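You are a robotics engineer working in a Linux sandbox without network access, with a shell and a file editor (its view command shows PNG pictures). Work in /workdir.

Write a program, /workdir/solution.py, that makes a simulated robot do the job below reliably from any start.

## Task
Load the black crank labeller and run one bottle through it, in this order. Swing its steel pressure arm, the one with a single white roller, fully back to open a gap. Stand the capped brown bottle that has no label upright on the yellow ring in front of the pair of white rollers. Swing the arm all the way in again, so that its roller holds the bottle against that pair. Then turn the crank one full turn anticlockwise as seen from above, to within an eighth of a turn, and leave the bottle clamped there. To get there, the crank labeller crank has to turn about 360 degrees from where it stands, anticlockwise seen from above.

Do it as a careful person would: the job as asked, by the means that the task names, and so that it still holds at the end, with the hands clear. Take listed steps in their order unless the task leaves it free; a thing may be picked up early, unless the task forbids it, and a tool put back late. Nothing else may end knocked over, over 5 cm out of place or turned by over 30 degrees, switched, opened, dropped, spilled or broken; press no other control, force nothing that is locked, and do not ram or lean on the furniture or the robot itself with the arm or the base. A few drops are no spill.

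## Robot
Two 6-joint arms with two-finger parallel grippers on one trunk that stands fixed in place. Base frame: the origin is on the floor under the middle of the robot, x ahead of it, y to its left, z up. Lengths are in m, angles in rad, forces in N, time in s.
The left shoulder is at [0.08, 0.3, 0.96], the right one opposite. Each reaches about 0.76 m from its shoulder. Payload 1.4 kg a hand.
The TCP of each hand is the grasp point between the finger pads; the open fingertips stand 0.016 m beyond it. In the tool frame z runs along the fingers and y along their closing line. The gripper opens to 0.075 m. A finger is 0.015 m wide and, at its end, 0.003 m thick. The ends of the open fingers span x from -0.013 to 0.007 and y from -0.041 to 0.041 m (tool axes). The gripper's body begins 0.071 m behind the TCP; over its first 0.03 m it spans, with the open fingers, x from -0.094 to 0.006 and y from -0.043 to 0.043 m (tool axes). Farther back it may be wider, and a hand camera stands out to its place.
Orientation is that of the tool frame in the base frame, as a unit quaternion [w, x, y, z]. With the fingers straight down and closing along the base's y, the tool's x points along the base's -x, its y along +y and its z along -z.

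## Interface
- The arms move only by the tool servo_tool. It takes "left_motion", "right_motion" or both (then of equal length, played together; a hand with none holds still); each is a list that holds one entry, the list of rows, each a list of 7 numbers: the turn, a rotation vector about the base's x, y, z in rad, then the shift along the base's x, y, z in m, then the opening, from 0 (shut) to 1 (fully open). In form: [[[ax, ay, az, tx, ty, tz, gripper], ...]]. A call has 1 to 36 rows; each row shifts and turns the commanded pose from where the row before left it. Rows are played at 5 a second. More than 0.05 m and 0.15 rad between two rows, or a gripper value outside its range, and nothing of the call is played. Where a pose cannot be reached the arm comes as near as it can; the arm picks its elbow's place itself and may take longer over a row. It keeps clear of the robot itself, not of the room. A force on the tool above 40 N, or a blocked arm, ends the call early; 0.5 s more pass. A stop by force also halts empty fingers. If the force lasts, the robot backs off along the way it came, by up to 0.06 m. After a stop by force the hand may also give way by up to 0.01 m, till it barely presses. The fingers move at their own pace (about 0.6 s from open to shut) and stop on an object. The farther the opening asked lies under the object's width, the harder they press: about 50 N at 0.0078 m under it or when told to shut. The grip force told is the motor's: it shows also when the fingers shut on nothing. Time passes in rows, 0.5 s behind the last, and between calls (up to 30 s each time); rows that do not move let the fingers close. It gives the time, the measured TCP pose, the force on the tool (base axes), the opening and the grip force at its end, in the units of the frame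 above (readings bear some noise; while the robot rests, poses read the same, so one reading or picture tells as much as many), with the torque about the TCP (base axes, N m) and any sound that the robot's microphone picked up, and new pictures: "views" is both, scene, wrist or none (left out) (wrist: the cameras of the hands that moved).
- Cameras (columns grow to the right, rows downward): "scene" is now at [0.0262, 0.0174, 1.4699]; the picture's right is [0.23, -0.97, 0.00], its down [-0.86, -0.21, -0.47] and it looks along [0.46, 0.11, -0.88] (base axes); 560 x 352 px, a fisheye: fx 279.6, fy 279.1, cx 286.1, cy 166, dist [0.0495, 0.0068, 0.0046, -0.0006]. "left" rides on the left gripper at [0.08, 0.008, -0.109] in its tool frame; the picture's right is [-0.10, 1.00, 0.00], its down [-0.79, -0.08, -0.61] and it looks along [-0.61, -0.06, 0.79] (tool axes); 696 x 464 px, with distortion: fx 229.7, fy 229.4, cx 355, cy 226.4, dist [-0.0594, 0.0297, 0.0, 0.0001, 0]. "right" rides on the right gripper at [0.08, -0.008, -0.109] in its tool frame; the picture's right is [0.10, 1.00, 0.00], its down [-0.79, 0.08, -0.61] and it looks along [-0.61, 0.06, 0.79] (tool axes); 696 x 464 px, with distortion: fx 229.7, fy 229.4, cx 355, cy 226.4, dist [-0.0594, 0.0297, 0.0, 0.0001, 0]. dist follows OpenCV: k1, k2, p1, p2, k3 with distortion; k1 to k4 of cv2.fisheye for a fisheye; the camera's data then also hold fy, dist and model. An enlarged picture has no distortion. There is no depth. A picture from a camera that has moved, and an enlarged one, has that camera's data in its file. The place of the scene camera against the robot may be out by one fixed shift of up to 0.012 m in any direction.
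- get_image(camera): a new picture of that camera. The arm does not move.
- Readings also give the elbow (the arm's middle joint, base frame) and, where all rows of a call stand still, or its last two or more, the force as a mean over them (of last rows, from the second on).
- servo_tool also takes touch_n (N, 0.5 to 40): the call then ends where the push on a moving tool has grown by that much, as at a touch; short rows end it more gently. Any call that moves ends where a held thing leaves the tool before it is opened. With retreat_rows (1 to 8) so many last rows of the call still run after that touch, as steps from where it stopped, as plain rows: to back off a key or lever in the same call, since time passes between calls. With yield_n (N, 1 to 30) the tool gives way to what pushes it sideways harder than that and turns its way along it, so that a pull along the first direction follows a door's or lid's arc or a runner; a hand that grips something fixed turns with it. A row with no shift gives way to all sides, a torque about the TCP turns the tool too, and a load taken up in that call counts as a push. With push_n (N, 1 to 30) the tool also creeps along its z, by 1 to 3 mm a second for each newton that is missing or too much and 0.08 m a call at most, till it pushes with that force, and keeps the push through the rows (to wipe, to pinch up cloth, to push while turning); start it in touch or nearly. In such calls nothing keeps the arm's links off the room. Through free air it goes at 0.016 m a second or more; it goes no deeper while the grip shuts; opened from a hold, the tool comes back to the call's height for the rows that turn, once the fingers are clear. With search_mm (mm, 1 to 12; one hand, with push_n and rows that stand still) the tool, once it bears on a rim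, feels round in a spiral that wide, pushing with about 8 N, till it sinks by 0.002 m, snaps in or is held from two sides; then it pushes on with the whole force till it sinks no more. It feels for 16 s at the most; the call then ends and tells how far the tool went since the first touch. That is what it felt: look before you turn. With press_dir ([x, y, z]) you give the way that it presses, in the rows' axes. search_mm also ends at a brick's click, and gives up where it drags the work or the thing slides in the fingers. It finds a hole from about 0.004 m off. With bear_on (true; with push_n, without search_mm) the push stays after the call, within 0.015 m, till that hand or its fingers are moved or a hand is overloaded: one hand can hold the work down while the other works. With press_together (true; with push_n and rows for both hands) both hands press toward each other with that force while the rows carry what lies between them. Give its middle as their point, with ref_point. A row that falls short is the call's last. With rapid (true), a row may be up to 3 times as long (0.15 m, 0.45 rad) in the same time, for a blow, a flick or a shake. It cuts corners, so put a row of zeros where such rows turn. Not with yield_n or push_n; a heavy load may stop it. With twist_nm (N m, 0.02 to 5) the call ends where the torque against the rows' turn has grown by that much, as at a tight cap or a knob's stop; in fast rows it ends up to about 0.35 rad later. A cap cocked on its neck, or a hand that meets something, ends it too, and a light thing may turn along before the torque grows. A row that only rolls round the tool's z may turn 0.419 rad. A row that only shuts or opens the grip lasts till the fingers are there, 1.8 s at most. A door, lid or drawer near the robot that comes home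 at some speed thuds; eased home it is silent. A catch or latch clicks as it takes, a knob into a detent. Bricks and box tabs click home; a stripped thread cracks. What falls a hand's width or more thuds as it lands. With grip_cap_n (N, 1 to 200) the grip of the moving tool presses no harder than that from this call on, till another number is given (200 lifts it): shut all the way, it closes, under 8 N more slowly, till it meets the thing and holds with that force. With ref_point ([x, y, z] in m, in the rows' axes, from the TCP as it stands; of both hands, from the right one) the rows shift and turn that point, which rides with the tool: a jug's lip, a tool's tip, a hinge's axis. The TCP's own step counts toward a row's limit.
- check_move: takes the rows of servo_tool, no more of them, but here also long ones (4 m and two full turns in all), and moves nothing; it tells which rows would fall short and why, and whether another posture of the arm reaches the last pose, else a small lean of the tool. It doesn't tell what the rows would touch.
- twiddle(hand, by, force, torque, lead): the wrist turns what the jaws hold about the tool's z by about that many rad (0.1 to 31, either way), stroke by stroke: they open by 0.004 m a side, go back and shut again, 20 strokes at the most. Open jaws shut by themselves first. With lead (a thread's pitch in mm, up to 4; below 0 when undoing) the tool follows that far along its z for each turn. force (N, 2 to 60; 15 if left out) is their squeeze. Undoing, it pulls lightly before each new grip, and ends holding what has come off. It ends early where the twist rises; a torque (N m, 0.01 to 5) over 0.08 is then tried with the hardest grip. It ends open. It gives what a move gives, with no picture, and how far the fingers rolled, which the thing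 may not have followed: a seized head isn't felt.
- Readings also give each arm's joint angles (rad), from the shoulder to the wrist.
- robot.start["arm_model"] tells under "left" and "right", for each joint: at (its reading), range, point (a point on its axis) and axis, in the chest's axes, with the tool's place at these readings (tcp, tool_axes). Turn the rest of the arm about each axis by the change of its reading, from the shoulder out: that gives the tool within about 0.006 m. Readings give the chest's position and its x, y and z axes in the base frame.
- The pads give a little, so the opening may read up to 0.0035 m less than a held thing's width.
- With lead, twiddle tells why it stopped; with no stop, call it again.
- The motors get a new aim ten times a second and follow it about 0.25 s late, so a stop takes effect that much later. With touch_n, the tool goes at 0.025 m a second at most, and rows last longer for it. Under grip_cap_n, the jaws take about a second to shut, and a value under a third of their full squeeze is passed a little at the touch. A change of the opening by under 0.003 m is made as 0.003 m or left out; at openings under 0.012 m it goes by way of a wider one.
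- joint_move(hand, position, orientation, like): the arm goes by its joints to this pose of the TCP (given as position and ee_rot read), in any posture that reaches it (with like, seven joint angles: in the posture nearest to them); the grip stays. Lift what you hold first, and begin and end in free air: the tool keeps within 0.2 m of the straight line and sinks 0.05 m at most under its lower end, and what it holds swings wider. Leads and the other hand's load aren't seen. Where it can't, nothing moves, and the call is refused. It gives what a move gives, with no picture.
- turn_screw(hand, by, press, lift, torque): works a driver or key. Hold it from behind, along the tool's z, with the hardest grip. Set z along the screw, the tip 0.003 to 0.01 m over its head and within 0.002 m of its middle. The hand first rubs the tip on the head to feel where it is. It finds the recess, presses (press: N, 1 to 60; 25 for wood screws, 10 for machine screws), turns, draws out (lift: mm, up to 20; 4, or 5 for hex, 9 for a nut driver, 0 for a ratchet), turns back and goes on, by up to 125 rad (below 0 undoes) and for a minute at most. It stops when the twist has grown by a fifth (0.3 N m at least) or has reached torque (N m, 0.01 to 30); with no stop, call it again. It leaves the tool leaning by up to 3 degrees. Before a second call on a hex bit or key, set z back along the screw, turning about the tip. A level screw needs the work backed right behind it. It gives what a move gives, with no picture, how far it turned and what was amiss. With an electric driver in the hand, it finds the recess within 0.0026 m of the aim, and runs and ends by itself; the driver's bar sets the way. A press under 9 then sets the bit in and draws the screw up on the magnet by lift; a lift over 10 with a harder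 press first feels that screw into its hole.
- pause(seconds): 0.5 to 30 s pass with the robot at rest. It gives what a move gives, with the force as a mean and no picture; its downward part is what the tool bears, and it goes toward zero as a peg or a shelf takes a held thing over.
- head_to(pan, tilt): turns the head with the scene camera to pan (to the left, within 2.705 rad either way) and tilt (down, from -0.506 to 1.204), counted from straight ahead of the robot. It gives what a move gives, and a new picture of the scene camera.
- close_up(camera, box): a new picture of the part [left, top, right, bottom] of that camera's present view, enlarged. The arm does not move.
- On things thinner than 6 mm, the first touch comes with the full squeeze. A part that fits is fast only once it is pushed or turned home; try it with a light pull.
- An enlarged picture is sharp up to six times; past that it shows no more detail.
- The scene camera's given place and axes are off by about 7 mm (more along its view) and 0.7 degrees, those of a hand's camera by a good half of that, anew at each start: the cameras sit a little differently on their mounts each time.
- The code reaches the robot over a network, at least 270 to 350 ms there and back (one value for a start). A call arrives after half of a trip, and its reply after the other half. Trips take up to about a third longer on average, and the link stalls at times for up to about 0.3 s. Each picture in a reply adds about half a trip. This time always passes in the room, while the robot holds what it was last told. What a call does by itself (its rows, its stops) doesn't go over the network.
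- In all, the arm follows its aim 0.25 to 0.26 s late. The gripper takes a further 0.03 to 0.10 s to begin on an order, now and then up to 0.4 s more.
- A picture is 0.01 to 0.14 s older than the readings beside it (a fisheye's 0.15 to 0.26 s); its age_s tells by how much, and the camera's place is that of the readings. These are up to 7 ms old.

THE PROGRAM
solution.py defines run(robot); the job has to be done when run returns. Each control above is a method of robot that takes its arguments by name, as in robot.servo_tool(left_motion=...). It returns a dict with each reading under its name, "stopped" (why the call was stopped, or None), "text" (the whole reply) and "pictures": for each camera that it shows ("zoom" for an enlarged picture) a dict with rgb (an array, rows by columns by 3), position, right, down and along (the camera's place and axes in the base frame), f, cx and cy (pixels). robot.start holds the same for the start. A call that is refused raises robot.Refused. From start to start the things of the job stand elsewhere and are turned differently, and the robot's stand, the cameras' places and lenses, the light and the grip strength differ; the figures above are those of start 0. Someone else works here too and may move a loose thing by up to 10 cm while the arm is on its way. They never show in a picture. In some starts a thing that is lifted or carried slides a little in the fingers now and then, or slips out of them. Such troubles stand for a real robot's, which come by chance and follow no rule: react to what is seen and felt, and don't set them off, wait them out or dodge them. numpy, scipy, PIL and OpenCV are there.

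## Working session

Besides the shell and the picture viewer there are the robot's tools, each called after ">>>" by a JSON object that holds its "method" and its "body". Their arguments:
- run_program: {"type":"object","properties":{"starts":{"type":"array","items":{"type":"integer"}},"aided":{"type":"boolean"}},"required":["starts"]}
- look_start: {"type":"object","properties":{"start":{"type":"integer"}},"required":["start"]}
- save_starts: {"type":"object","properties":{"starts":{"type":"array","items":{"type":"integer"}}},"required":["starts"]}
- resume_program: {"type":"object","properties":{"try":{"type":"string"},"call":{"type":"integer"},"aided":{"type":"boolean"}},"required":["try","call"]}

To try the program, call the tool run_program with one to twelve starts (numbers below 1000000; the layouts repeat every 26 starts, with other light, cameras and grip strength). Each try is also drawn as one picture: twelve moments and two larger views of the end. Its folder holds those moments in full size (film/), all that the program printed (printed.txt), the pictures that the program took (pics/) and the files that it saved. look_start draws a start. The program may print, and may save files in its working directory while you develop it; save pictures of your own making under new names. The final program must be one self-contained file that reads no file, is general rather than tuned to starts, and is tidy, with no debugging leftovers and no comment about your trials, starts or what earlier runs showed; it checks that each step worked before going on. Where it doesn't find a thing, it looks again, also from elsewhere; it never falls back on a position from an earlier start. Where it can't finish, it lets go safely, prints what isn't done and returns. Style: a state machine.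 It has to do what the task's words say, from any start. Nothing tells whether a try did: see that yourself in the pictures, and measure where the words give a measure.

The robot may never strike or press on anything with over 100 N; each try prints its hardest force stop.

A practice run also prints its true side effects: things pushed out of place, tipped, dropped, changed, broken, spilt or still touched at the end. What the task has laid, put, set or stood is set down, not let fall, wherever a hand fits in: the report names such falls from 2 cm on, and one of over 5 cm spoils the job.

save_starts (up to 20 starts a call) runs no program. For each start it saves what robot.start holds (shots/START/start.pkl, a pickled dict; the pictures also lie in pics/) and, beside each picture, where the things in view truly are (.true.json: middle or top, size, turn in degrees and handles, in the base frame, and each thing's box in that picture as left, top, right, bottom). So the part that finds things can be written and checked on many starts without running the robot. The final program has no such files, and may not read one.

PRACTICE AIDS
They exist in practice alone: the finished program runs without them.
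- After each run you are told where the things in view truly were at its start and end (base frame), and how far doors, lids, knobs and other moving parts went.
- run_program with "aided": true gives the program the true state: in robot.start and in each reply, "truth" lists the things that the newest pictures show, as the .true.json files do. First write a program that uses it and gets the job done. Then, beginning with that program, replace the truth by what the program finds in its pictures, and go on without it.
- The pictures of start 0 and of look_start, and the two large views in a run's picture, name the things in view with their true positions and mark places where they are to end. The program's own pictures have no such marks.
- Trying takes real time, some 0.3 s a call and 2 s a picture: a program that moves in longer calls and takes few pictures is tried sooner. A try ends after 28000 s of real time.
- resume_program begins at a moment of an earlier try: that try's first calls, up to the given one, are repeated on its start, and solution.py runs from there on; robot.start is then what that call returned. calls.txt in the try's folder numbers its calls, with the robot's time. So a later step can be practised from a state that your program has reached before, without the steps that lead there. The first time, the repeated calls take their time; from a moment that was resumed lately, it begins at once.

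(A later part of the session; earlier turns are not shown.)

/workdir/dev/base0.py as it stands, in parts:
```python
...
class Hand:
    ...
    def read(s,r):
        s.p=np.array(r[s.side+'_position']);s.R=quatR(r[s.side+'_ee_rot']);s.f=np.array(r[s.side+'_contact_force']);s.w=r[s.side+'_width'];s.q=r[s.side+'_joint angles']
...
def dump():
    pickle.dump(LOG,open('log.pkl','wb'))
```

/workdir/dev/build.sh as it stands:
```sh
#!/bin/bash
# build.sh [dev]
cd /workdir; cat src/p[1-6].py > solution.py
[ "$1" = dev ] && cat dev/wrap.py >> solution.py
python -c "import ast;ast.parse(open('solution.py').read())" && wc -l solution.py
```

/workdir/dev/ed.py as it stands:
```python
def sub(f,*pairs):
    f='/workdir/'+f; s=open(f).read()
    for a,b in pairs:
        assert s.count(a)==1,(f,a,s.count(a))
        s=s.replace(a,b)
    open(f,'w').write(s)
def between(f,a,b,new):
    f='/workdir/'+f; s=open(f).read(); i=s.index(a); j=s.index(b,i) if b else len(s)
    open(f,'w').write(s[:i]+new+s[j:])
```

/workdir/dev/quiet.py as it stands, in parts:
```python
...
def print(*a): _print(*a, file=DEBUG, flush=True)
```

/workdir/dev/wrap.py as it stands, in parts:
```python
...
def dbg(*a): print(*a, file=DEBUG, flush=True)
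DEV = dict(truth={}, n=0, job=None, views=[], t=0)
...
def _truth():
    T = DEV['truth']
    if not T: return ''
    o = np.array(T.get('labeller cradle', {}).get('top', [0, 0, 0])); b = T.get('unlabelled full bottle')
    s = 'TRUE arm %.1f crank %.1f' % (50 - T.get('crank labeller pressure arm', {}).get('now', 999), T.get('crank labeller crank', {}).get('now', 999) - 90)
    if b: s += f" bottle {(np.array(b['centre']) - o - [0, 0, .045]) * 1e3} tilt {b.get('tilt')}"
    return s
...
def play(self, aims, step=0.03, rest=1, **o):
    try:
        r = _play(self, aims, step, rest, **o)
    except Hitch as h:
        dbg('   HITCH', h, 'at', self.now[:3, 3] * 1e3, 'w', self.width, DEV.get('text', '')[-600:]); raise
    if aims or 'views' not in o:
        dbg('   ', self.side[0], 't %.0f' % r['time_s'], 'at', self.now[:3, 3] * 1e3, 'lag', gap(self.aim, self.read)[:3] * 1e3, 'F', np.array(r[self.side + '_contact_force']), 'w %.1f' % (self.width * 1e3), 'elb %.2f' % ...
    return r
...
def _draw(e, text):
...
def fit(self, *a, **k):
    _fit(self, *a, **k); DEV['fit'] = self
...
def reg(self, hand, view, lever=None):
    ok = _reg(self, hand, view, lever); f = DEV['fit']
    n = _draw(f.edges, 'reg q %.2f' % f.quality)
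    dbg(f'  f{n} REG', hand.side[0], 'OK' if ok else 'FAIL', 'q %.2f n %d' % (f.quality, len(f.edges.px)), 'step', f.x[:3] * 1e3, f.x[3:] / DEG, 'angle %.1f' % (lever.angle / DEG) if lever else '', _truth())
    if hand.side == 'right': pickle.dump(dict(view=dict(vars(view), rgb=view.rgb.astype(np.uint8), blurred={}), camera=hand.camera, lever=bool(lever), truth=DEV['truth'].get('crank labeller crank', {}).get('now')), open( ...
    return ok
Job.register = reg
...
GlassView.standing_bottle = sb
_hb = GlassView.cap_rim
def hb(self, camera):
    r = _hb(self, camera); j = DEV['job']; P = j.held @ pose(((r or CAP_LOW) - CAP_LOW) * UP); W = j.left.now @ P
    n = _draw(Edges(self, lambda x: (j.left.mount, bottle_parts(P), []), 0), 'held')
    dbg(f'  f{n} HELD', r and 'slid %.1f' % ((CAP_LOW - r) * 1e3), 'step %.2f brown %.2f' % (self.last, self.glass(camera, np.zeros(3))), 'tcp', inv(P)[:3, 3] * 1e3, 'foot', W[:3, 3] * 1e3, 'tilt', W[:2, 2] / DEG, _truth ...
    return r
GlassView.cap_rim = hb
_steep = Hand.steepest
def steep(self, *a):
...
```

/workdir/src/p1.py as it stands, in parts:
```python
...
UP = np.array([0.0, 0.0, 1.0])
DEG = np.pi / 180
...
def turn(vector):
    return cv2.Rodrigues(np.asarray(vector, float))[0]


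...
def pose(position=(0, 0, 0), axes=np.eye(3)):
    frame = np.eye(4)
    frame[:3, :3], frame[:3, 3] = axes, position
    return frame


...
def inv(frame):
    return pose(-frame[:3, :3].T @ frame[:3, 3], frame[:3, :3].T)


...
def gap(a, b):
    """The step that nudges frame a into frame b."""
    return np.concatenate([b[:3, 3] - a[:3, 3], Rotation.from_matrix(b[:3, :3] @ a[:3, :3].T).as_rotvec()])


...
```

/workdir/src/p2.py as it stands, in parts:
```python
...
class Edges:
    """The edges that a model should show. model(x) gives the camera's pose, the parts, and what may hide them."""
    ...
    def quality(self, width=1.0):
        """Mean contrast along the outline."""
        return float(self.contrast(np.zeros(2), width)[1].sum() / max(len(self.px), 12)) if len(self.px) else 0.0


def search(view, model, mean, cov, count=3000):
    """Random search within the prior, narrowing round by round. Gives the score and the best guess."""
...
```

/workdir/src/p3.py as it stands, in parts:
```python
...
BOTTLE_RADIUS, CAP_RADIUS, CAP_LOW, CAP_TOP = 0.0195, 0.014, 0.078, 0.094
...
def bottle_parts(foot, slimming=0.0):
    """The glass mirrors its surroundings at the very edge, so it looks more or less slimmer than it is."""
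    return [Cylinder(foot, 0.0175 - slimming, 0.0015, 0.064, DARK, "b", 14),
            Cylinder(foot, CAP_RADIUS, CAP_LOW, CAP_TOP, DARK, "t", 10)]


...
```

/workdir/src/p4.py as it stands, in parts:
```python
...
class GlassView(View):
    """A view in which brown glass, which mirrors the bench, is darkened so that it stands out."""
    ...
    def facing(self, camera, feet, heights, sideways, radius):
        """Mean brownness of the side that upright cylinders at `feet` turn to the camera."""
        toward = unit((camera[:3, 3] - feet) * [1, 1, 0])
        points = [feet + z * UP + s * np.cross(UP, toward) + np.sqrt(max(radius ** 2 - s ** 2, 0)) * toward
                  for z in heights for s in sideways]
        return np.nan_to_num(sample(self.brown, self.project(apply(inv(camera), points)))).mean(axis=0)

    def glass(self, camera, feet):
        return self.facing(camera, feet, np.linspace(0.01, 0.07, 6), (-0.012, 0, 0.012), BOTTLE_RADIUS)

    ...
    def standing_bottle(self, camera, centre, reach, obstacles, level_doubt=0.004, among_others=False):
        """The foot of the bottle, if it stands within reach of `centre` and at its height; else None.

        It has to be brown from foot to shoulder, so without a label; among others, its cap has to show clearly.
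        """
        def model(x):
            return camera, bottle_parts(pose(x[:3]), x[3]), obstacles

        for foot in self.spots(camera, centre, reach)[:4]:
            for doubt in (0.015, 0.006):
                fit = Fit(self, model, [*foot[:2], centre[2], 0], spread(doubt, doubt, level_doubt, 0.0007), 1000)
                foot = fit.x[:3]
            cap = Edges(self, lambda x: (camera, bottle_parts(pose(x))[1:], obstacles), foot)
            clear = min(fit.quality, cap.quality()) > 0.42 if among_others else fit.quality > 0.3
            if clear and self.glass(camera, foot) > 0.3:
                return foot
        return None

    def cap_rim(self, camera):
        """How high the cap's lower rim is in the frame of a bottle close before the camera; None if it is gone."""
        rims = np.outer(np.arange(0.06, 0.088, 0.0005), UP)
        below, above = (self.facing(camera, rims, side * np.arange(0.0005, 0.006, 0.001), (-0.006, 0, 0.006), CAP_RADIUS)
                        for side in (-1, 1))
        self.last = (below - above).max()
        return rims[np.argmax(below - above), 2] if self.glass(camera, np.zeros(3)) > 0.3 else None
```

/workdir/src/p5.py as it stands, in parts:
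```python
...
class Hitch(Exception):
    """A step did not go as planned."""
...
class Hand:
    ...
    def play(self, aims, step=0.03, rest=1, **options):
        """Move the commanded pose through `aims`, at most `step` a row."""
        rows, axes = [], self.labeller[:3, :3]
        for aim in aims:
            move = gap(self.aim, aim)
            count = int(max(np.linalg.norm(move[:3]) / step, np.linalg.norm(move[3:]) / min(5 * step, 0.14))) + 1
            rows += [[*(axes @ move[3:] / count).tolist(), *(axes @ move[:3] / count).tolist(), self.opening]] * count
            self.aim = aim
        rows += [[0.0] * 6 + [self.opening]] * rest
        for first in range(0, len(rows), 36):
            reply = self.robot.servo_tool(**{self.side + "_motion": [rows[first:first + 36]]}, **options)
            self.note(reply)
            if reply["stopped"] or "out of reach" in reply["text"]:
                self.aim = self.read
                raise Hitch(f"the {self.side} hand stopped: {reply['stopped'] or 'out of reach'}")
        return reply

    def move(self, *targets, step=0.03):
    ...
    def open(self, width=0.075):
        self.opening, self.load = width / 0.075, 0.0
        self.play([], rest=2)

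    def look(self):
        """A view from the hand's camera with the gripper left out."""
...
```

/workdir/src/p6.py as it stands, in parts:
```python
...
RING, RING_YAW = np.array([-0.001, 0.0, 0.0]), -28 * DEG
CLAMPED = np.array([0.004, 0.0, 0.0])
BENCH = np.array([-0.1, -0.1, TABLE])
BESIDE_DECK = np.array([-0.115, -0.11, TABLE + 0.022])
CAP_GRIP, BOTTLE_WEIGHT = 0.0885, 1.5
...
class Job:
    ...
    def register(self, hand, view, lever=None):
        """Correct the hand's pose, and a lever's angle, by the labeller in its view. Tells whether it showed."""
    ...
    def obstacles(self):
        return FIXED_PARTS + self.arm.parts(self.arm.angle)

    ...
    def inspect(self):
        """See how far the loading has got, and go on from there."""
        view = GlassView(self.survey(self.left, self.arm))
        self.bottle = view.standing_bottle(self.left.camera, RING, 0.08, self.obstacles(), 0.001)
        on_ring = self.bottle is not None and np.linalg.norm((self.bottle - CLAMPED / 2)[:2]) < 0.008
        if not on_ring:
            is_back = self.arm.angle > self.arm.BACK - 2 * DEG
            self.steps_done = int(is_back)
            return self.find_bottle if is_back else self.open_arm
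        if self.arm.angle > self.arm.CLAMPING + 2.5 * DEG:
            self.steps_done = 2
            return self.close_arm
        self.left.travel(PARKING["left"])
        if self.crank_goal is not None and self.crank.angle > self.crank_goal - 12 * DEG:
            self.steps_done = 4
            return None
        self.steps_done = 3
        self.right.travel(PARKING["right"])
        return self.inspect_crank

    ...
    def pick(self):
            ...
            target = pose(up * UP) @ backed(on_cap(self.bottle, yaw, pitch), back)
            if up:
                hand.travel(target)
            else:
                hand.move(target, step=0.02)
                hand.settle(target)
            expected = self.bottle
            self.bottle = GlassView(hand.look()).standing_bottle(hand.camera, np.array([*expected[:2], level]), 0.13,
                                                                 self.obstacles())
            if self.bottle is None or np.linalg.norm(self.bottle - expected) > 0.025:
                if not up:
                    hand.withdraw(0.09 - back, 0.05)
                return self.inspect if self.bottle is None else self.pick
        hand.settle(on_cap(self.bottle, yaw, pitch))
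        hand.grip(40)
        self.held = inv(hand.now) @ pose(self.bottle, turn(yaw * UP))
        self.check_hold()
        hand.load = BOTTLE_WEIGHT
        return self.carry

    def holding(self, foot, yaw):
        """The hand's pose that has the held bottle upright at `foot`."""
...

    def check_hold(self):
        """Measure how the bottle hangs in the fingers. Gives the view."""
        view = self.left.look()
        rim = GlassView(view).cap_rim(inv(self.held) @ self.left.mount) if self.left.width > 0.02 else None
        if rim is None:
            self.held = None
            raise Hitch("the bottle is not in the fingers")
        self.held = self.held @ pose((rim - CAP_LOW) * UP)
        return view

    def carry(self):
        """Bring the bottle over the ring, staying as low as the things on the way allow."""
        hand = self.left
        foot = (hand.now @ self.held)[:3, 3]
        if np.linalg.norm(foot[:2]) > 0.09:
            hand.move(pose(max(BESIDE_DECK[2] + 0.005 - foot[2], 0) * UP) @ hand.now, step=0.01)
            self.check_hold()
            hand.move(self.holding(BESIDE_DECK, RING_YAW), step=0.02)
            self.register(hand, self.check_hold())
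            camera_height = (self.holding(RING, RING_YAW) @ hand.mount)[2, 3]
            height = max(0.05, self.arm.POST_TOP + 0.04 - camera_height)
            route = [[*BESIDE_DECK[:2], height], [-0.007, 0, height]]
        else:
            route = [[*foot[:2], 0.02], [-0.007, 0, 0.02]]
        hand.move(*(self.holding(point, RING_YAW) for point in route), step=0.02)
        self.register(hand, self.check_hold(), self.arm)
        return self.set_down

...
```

```bash
cd /workdir/dev && python - <<'EOF'
from ed import *
sub('src/p4.py',('''        It has to be brown from foot to shoulder, so without a label; among others, its cap has to show clearly.
''','''        It has to be brown from foot to shoulder (no label) but not on top (a cap). Among other bottles,
        all of that has to show clearly.
'''),('''            clear = min(fit.quality, cap.quality()) > 0.42 if among_others else fit.quality > 0.3
            if clear and self.glass(camera, foot) > 0.3:
''','''            glass, top = self.glass(camera, foot), self.facing(camera, foot, (0.088, 0.093), (-0.005, 0, 0.005), 0.01)
            clear = min(fit.quality, glass, cap.quality()) > 0.38 if among_others else min(fit.quality, glass) > 0.28
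            if clear and top < 0.4:
'''),('''        self.last = (below - above).max()
        return rims[np.argmax(below - above), 2] if self.glass(camera, np.zeros(3)) > 0.3 else None
''','''        return rims[np.argmax(below - above), 2] if np.max(below - above) > 0.45 else None
'''),('None if it is gone.','None if unseen.'))
sub('src/p5.py',('''                self.aim = self.read
                raise Hitch(f"the {self.side} hand stopped: {reply['stopped'] or 'out of reach'}")
''','''                self.aim = self.read
                if aims:
                    raise Hitch(f"the {self.side} hand stopped: {reply['stopped'] or 'out of reach'}")
'''))
between('src/p6.py','    def check_hold','    def carry','''    def check_hold(self):
        """Make sure that the bottle is in the fingers, and measure how far it has slid. Gives the view."""
        view = self.left.look()
        if self.left.width < 0.018:
            self.held = None
            raise Hitch("the bottle has slipped from the fingers")
        rim = GlassView(view).cap_rim(inv(self.held) @ self.left.mount)
        if rim is not None:
            self.held = self.held @ pose((rim - CAP_LOW) * UP)
        return view

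''')
sub('src/p6.py',('''        self.held = inv(hand.now) @ pose(self.bottle, turn(yaw * UP))
        self.check_hold()
        hand.load = BOTTLE_WEIGHT
''','''        held = inv(hand.now) @ pose(self.bottle, turn(yaw * UP))
        rim = GlassView(hand.look()).cap_rim(inv(held) @ hand.mount)
        if rim is None or abs(rim - CAP_LOW) > 0.005 or abs(hand.width - 2 * CAP_RADIUS) > 0.004:
            raise Hitch("the fingers missed the bottle's cap")
        self.held, hand.load = held, BOTTLE_WEIGHT
'''),('''            self.register(hand, self.check_hold())
''','''            self.check_hold()
'''),('''self.bottle - CLAMPED / 2)[:2]) < 0.008
        if not on_ring:
            is_back = self.arm.angle > self.arm.BACK - 2 * DEG
''','''self.bottle - RING)[:2]) < (0.006 if is_back else 0.012)
        if not on_ring:
'''),('''        on_ring = self.bottle''','''        is_back = self.arm.angle > self.arm.BACK - 2 * DEG
        on_ring = self.bottle'''),('CLAMPED = np.array([0.004, 0.0, 0.0])\n',''),
('''0.13,
                                                                 self.obstacles())''','''0.13,
                                                                 self.obstacles(), 0.006)'''))
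between('dev/wrap.py','_hb = GlassView','_steep =','''_hb = GlassView.cap_rim
def hb(self, camera):
    r = _hb(self, camera); j = DEV['job']; P = j.left.mount @ inv(camera) @ pose(((r or CAP_LOW) - CAP_LOW) * UP); W = j.left.now @ P
    n = _draw(Edges(self, lambda x: (j.left.mount, bottle_parts(P), []), 0), 'held')
    dbg(f'  f{n} HELD', r and 'slid %.1f' % ((CAP_LOW - r) * 1e3), 'w %.1f' % (j.left.width * 1e3), 'tcp', inv(P)[:3, 3] * 1e3, 'foot', W[:3, 3] * 1e3, 'tilt', W[:2, 2] / DEG, _truth())
    return r
GlassView.cap_rim = hb
''')
sub('dev/wrap.py',("gap(self.aim, self.read)[:3] * 1e3,","gap(self.aim, self.read)[:3] * 1e3, '%.1fdeg' % (np.linalg.norm(gap(self.aim, self.read)[3:]) / DEG),"),
("    if hand.side == 'right': pickle.dump(dict(view=dict(vars(view), rgb=view.rgb.astype(np.uint8), blurred={}), camera=hand.camera, lever=bool(lever), truth=DEV['truth'].get('crank labeller crank', {}).get('now')), open('v%03d.pkl' % n, 'wb'))\n",""))
EOF
cat > sm.py <<'EOF'
import sys,glob,re
# one line a run: states, slides, hitches
for d in sorted(glob.glob('/workdir/runs/'+sys.argv[1]+'_*'),key=lambda d:int(d.split('start')[1])):
    L=open(d+'/debug.txt').read().split('\n'); o=[]
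    short=dict(find_labeller='',inspect='',open_arm='O',close_arm='C',find_bottle='F',pick='P',carry='c',set_down='s',inspect_crank='',turn_crank='t',recover='[R]',give_up='[GIVEUP]')
    for l in L:
        if l.startswith('STATE'): o.append(short.get(l.split()[1],'['+l.split()[1]+']'))
        elif 'HELD' in l:
            m=re.search(r'slid (\S+)',l)
            if not m: o.append('(rim?)')
            elif abs(float(m[1]))>1.6: o.append(f'(slid {m[1]})')
        elif 'HITCH' in l: o.append('(H:'+l.split('stopped:')[1][:40]+')')
        elif 'FAIL' in l: o.append('(regfail)')
        elif 'SOUND' in l and 'click' not in l: o.append('('+l.split('heard:')[-1][:20]+')')
        elif 'Traceback' in l: o.append('CRASH')
    print(d.split('_')[-1],''.join(o))
EOF
./build.sh dev
```

```text
1117 solution.py
```

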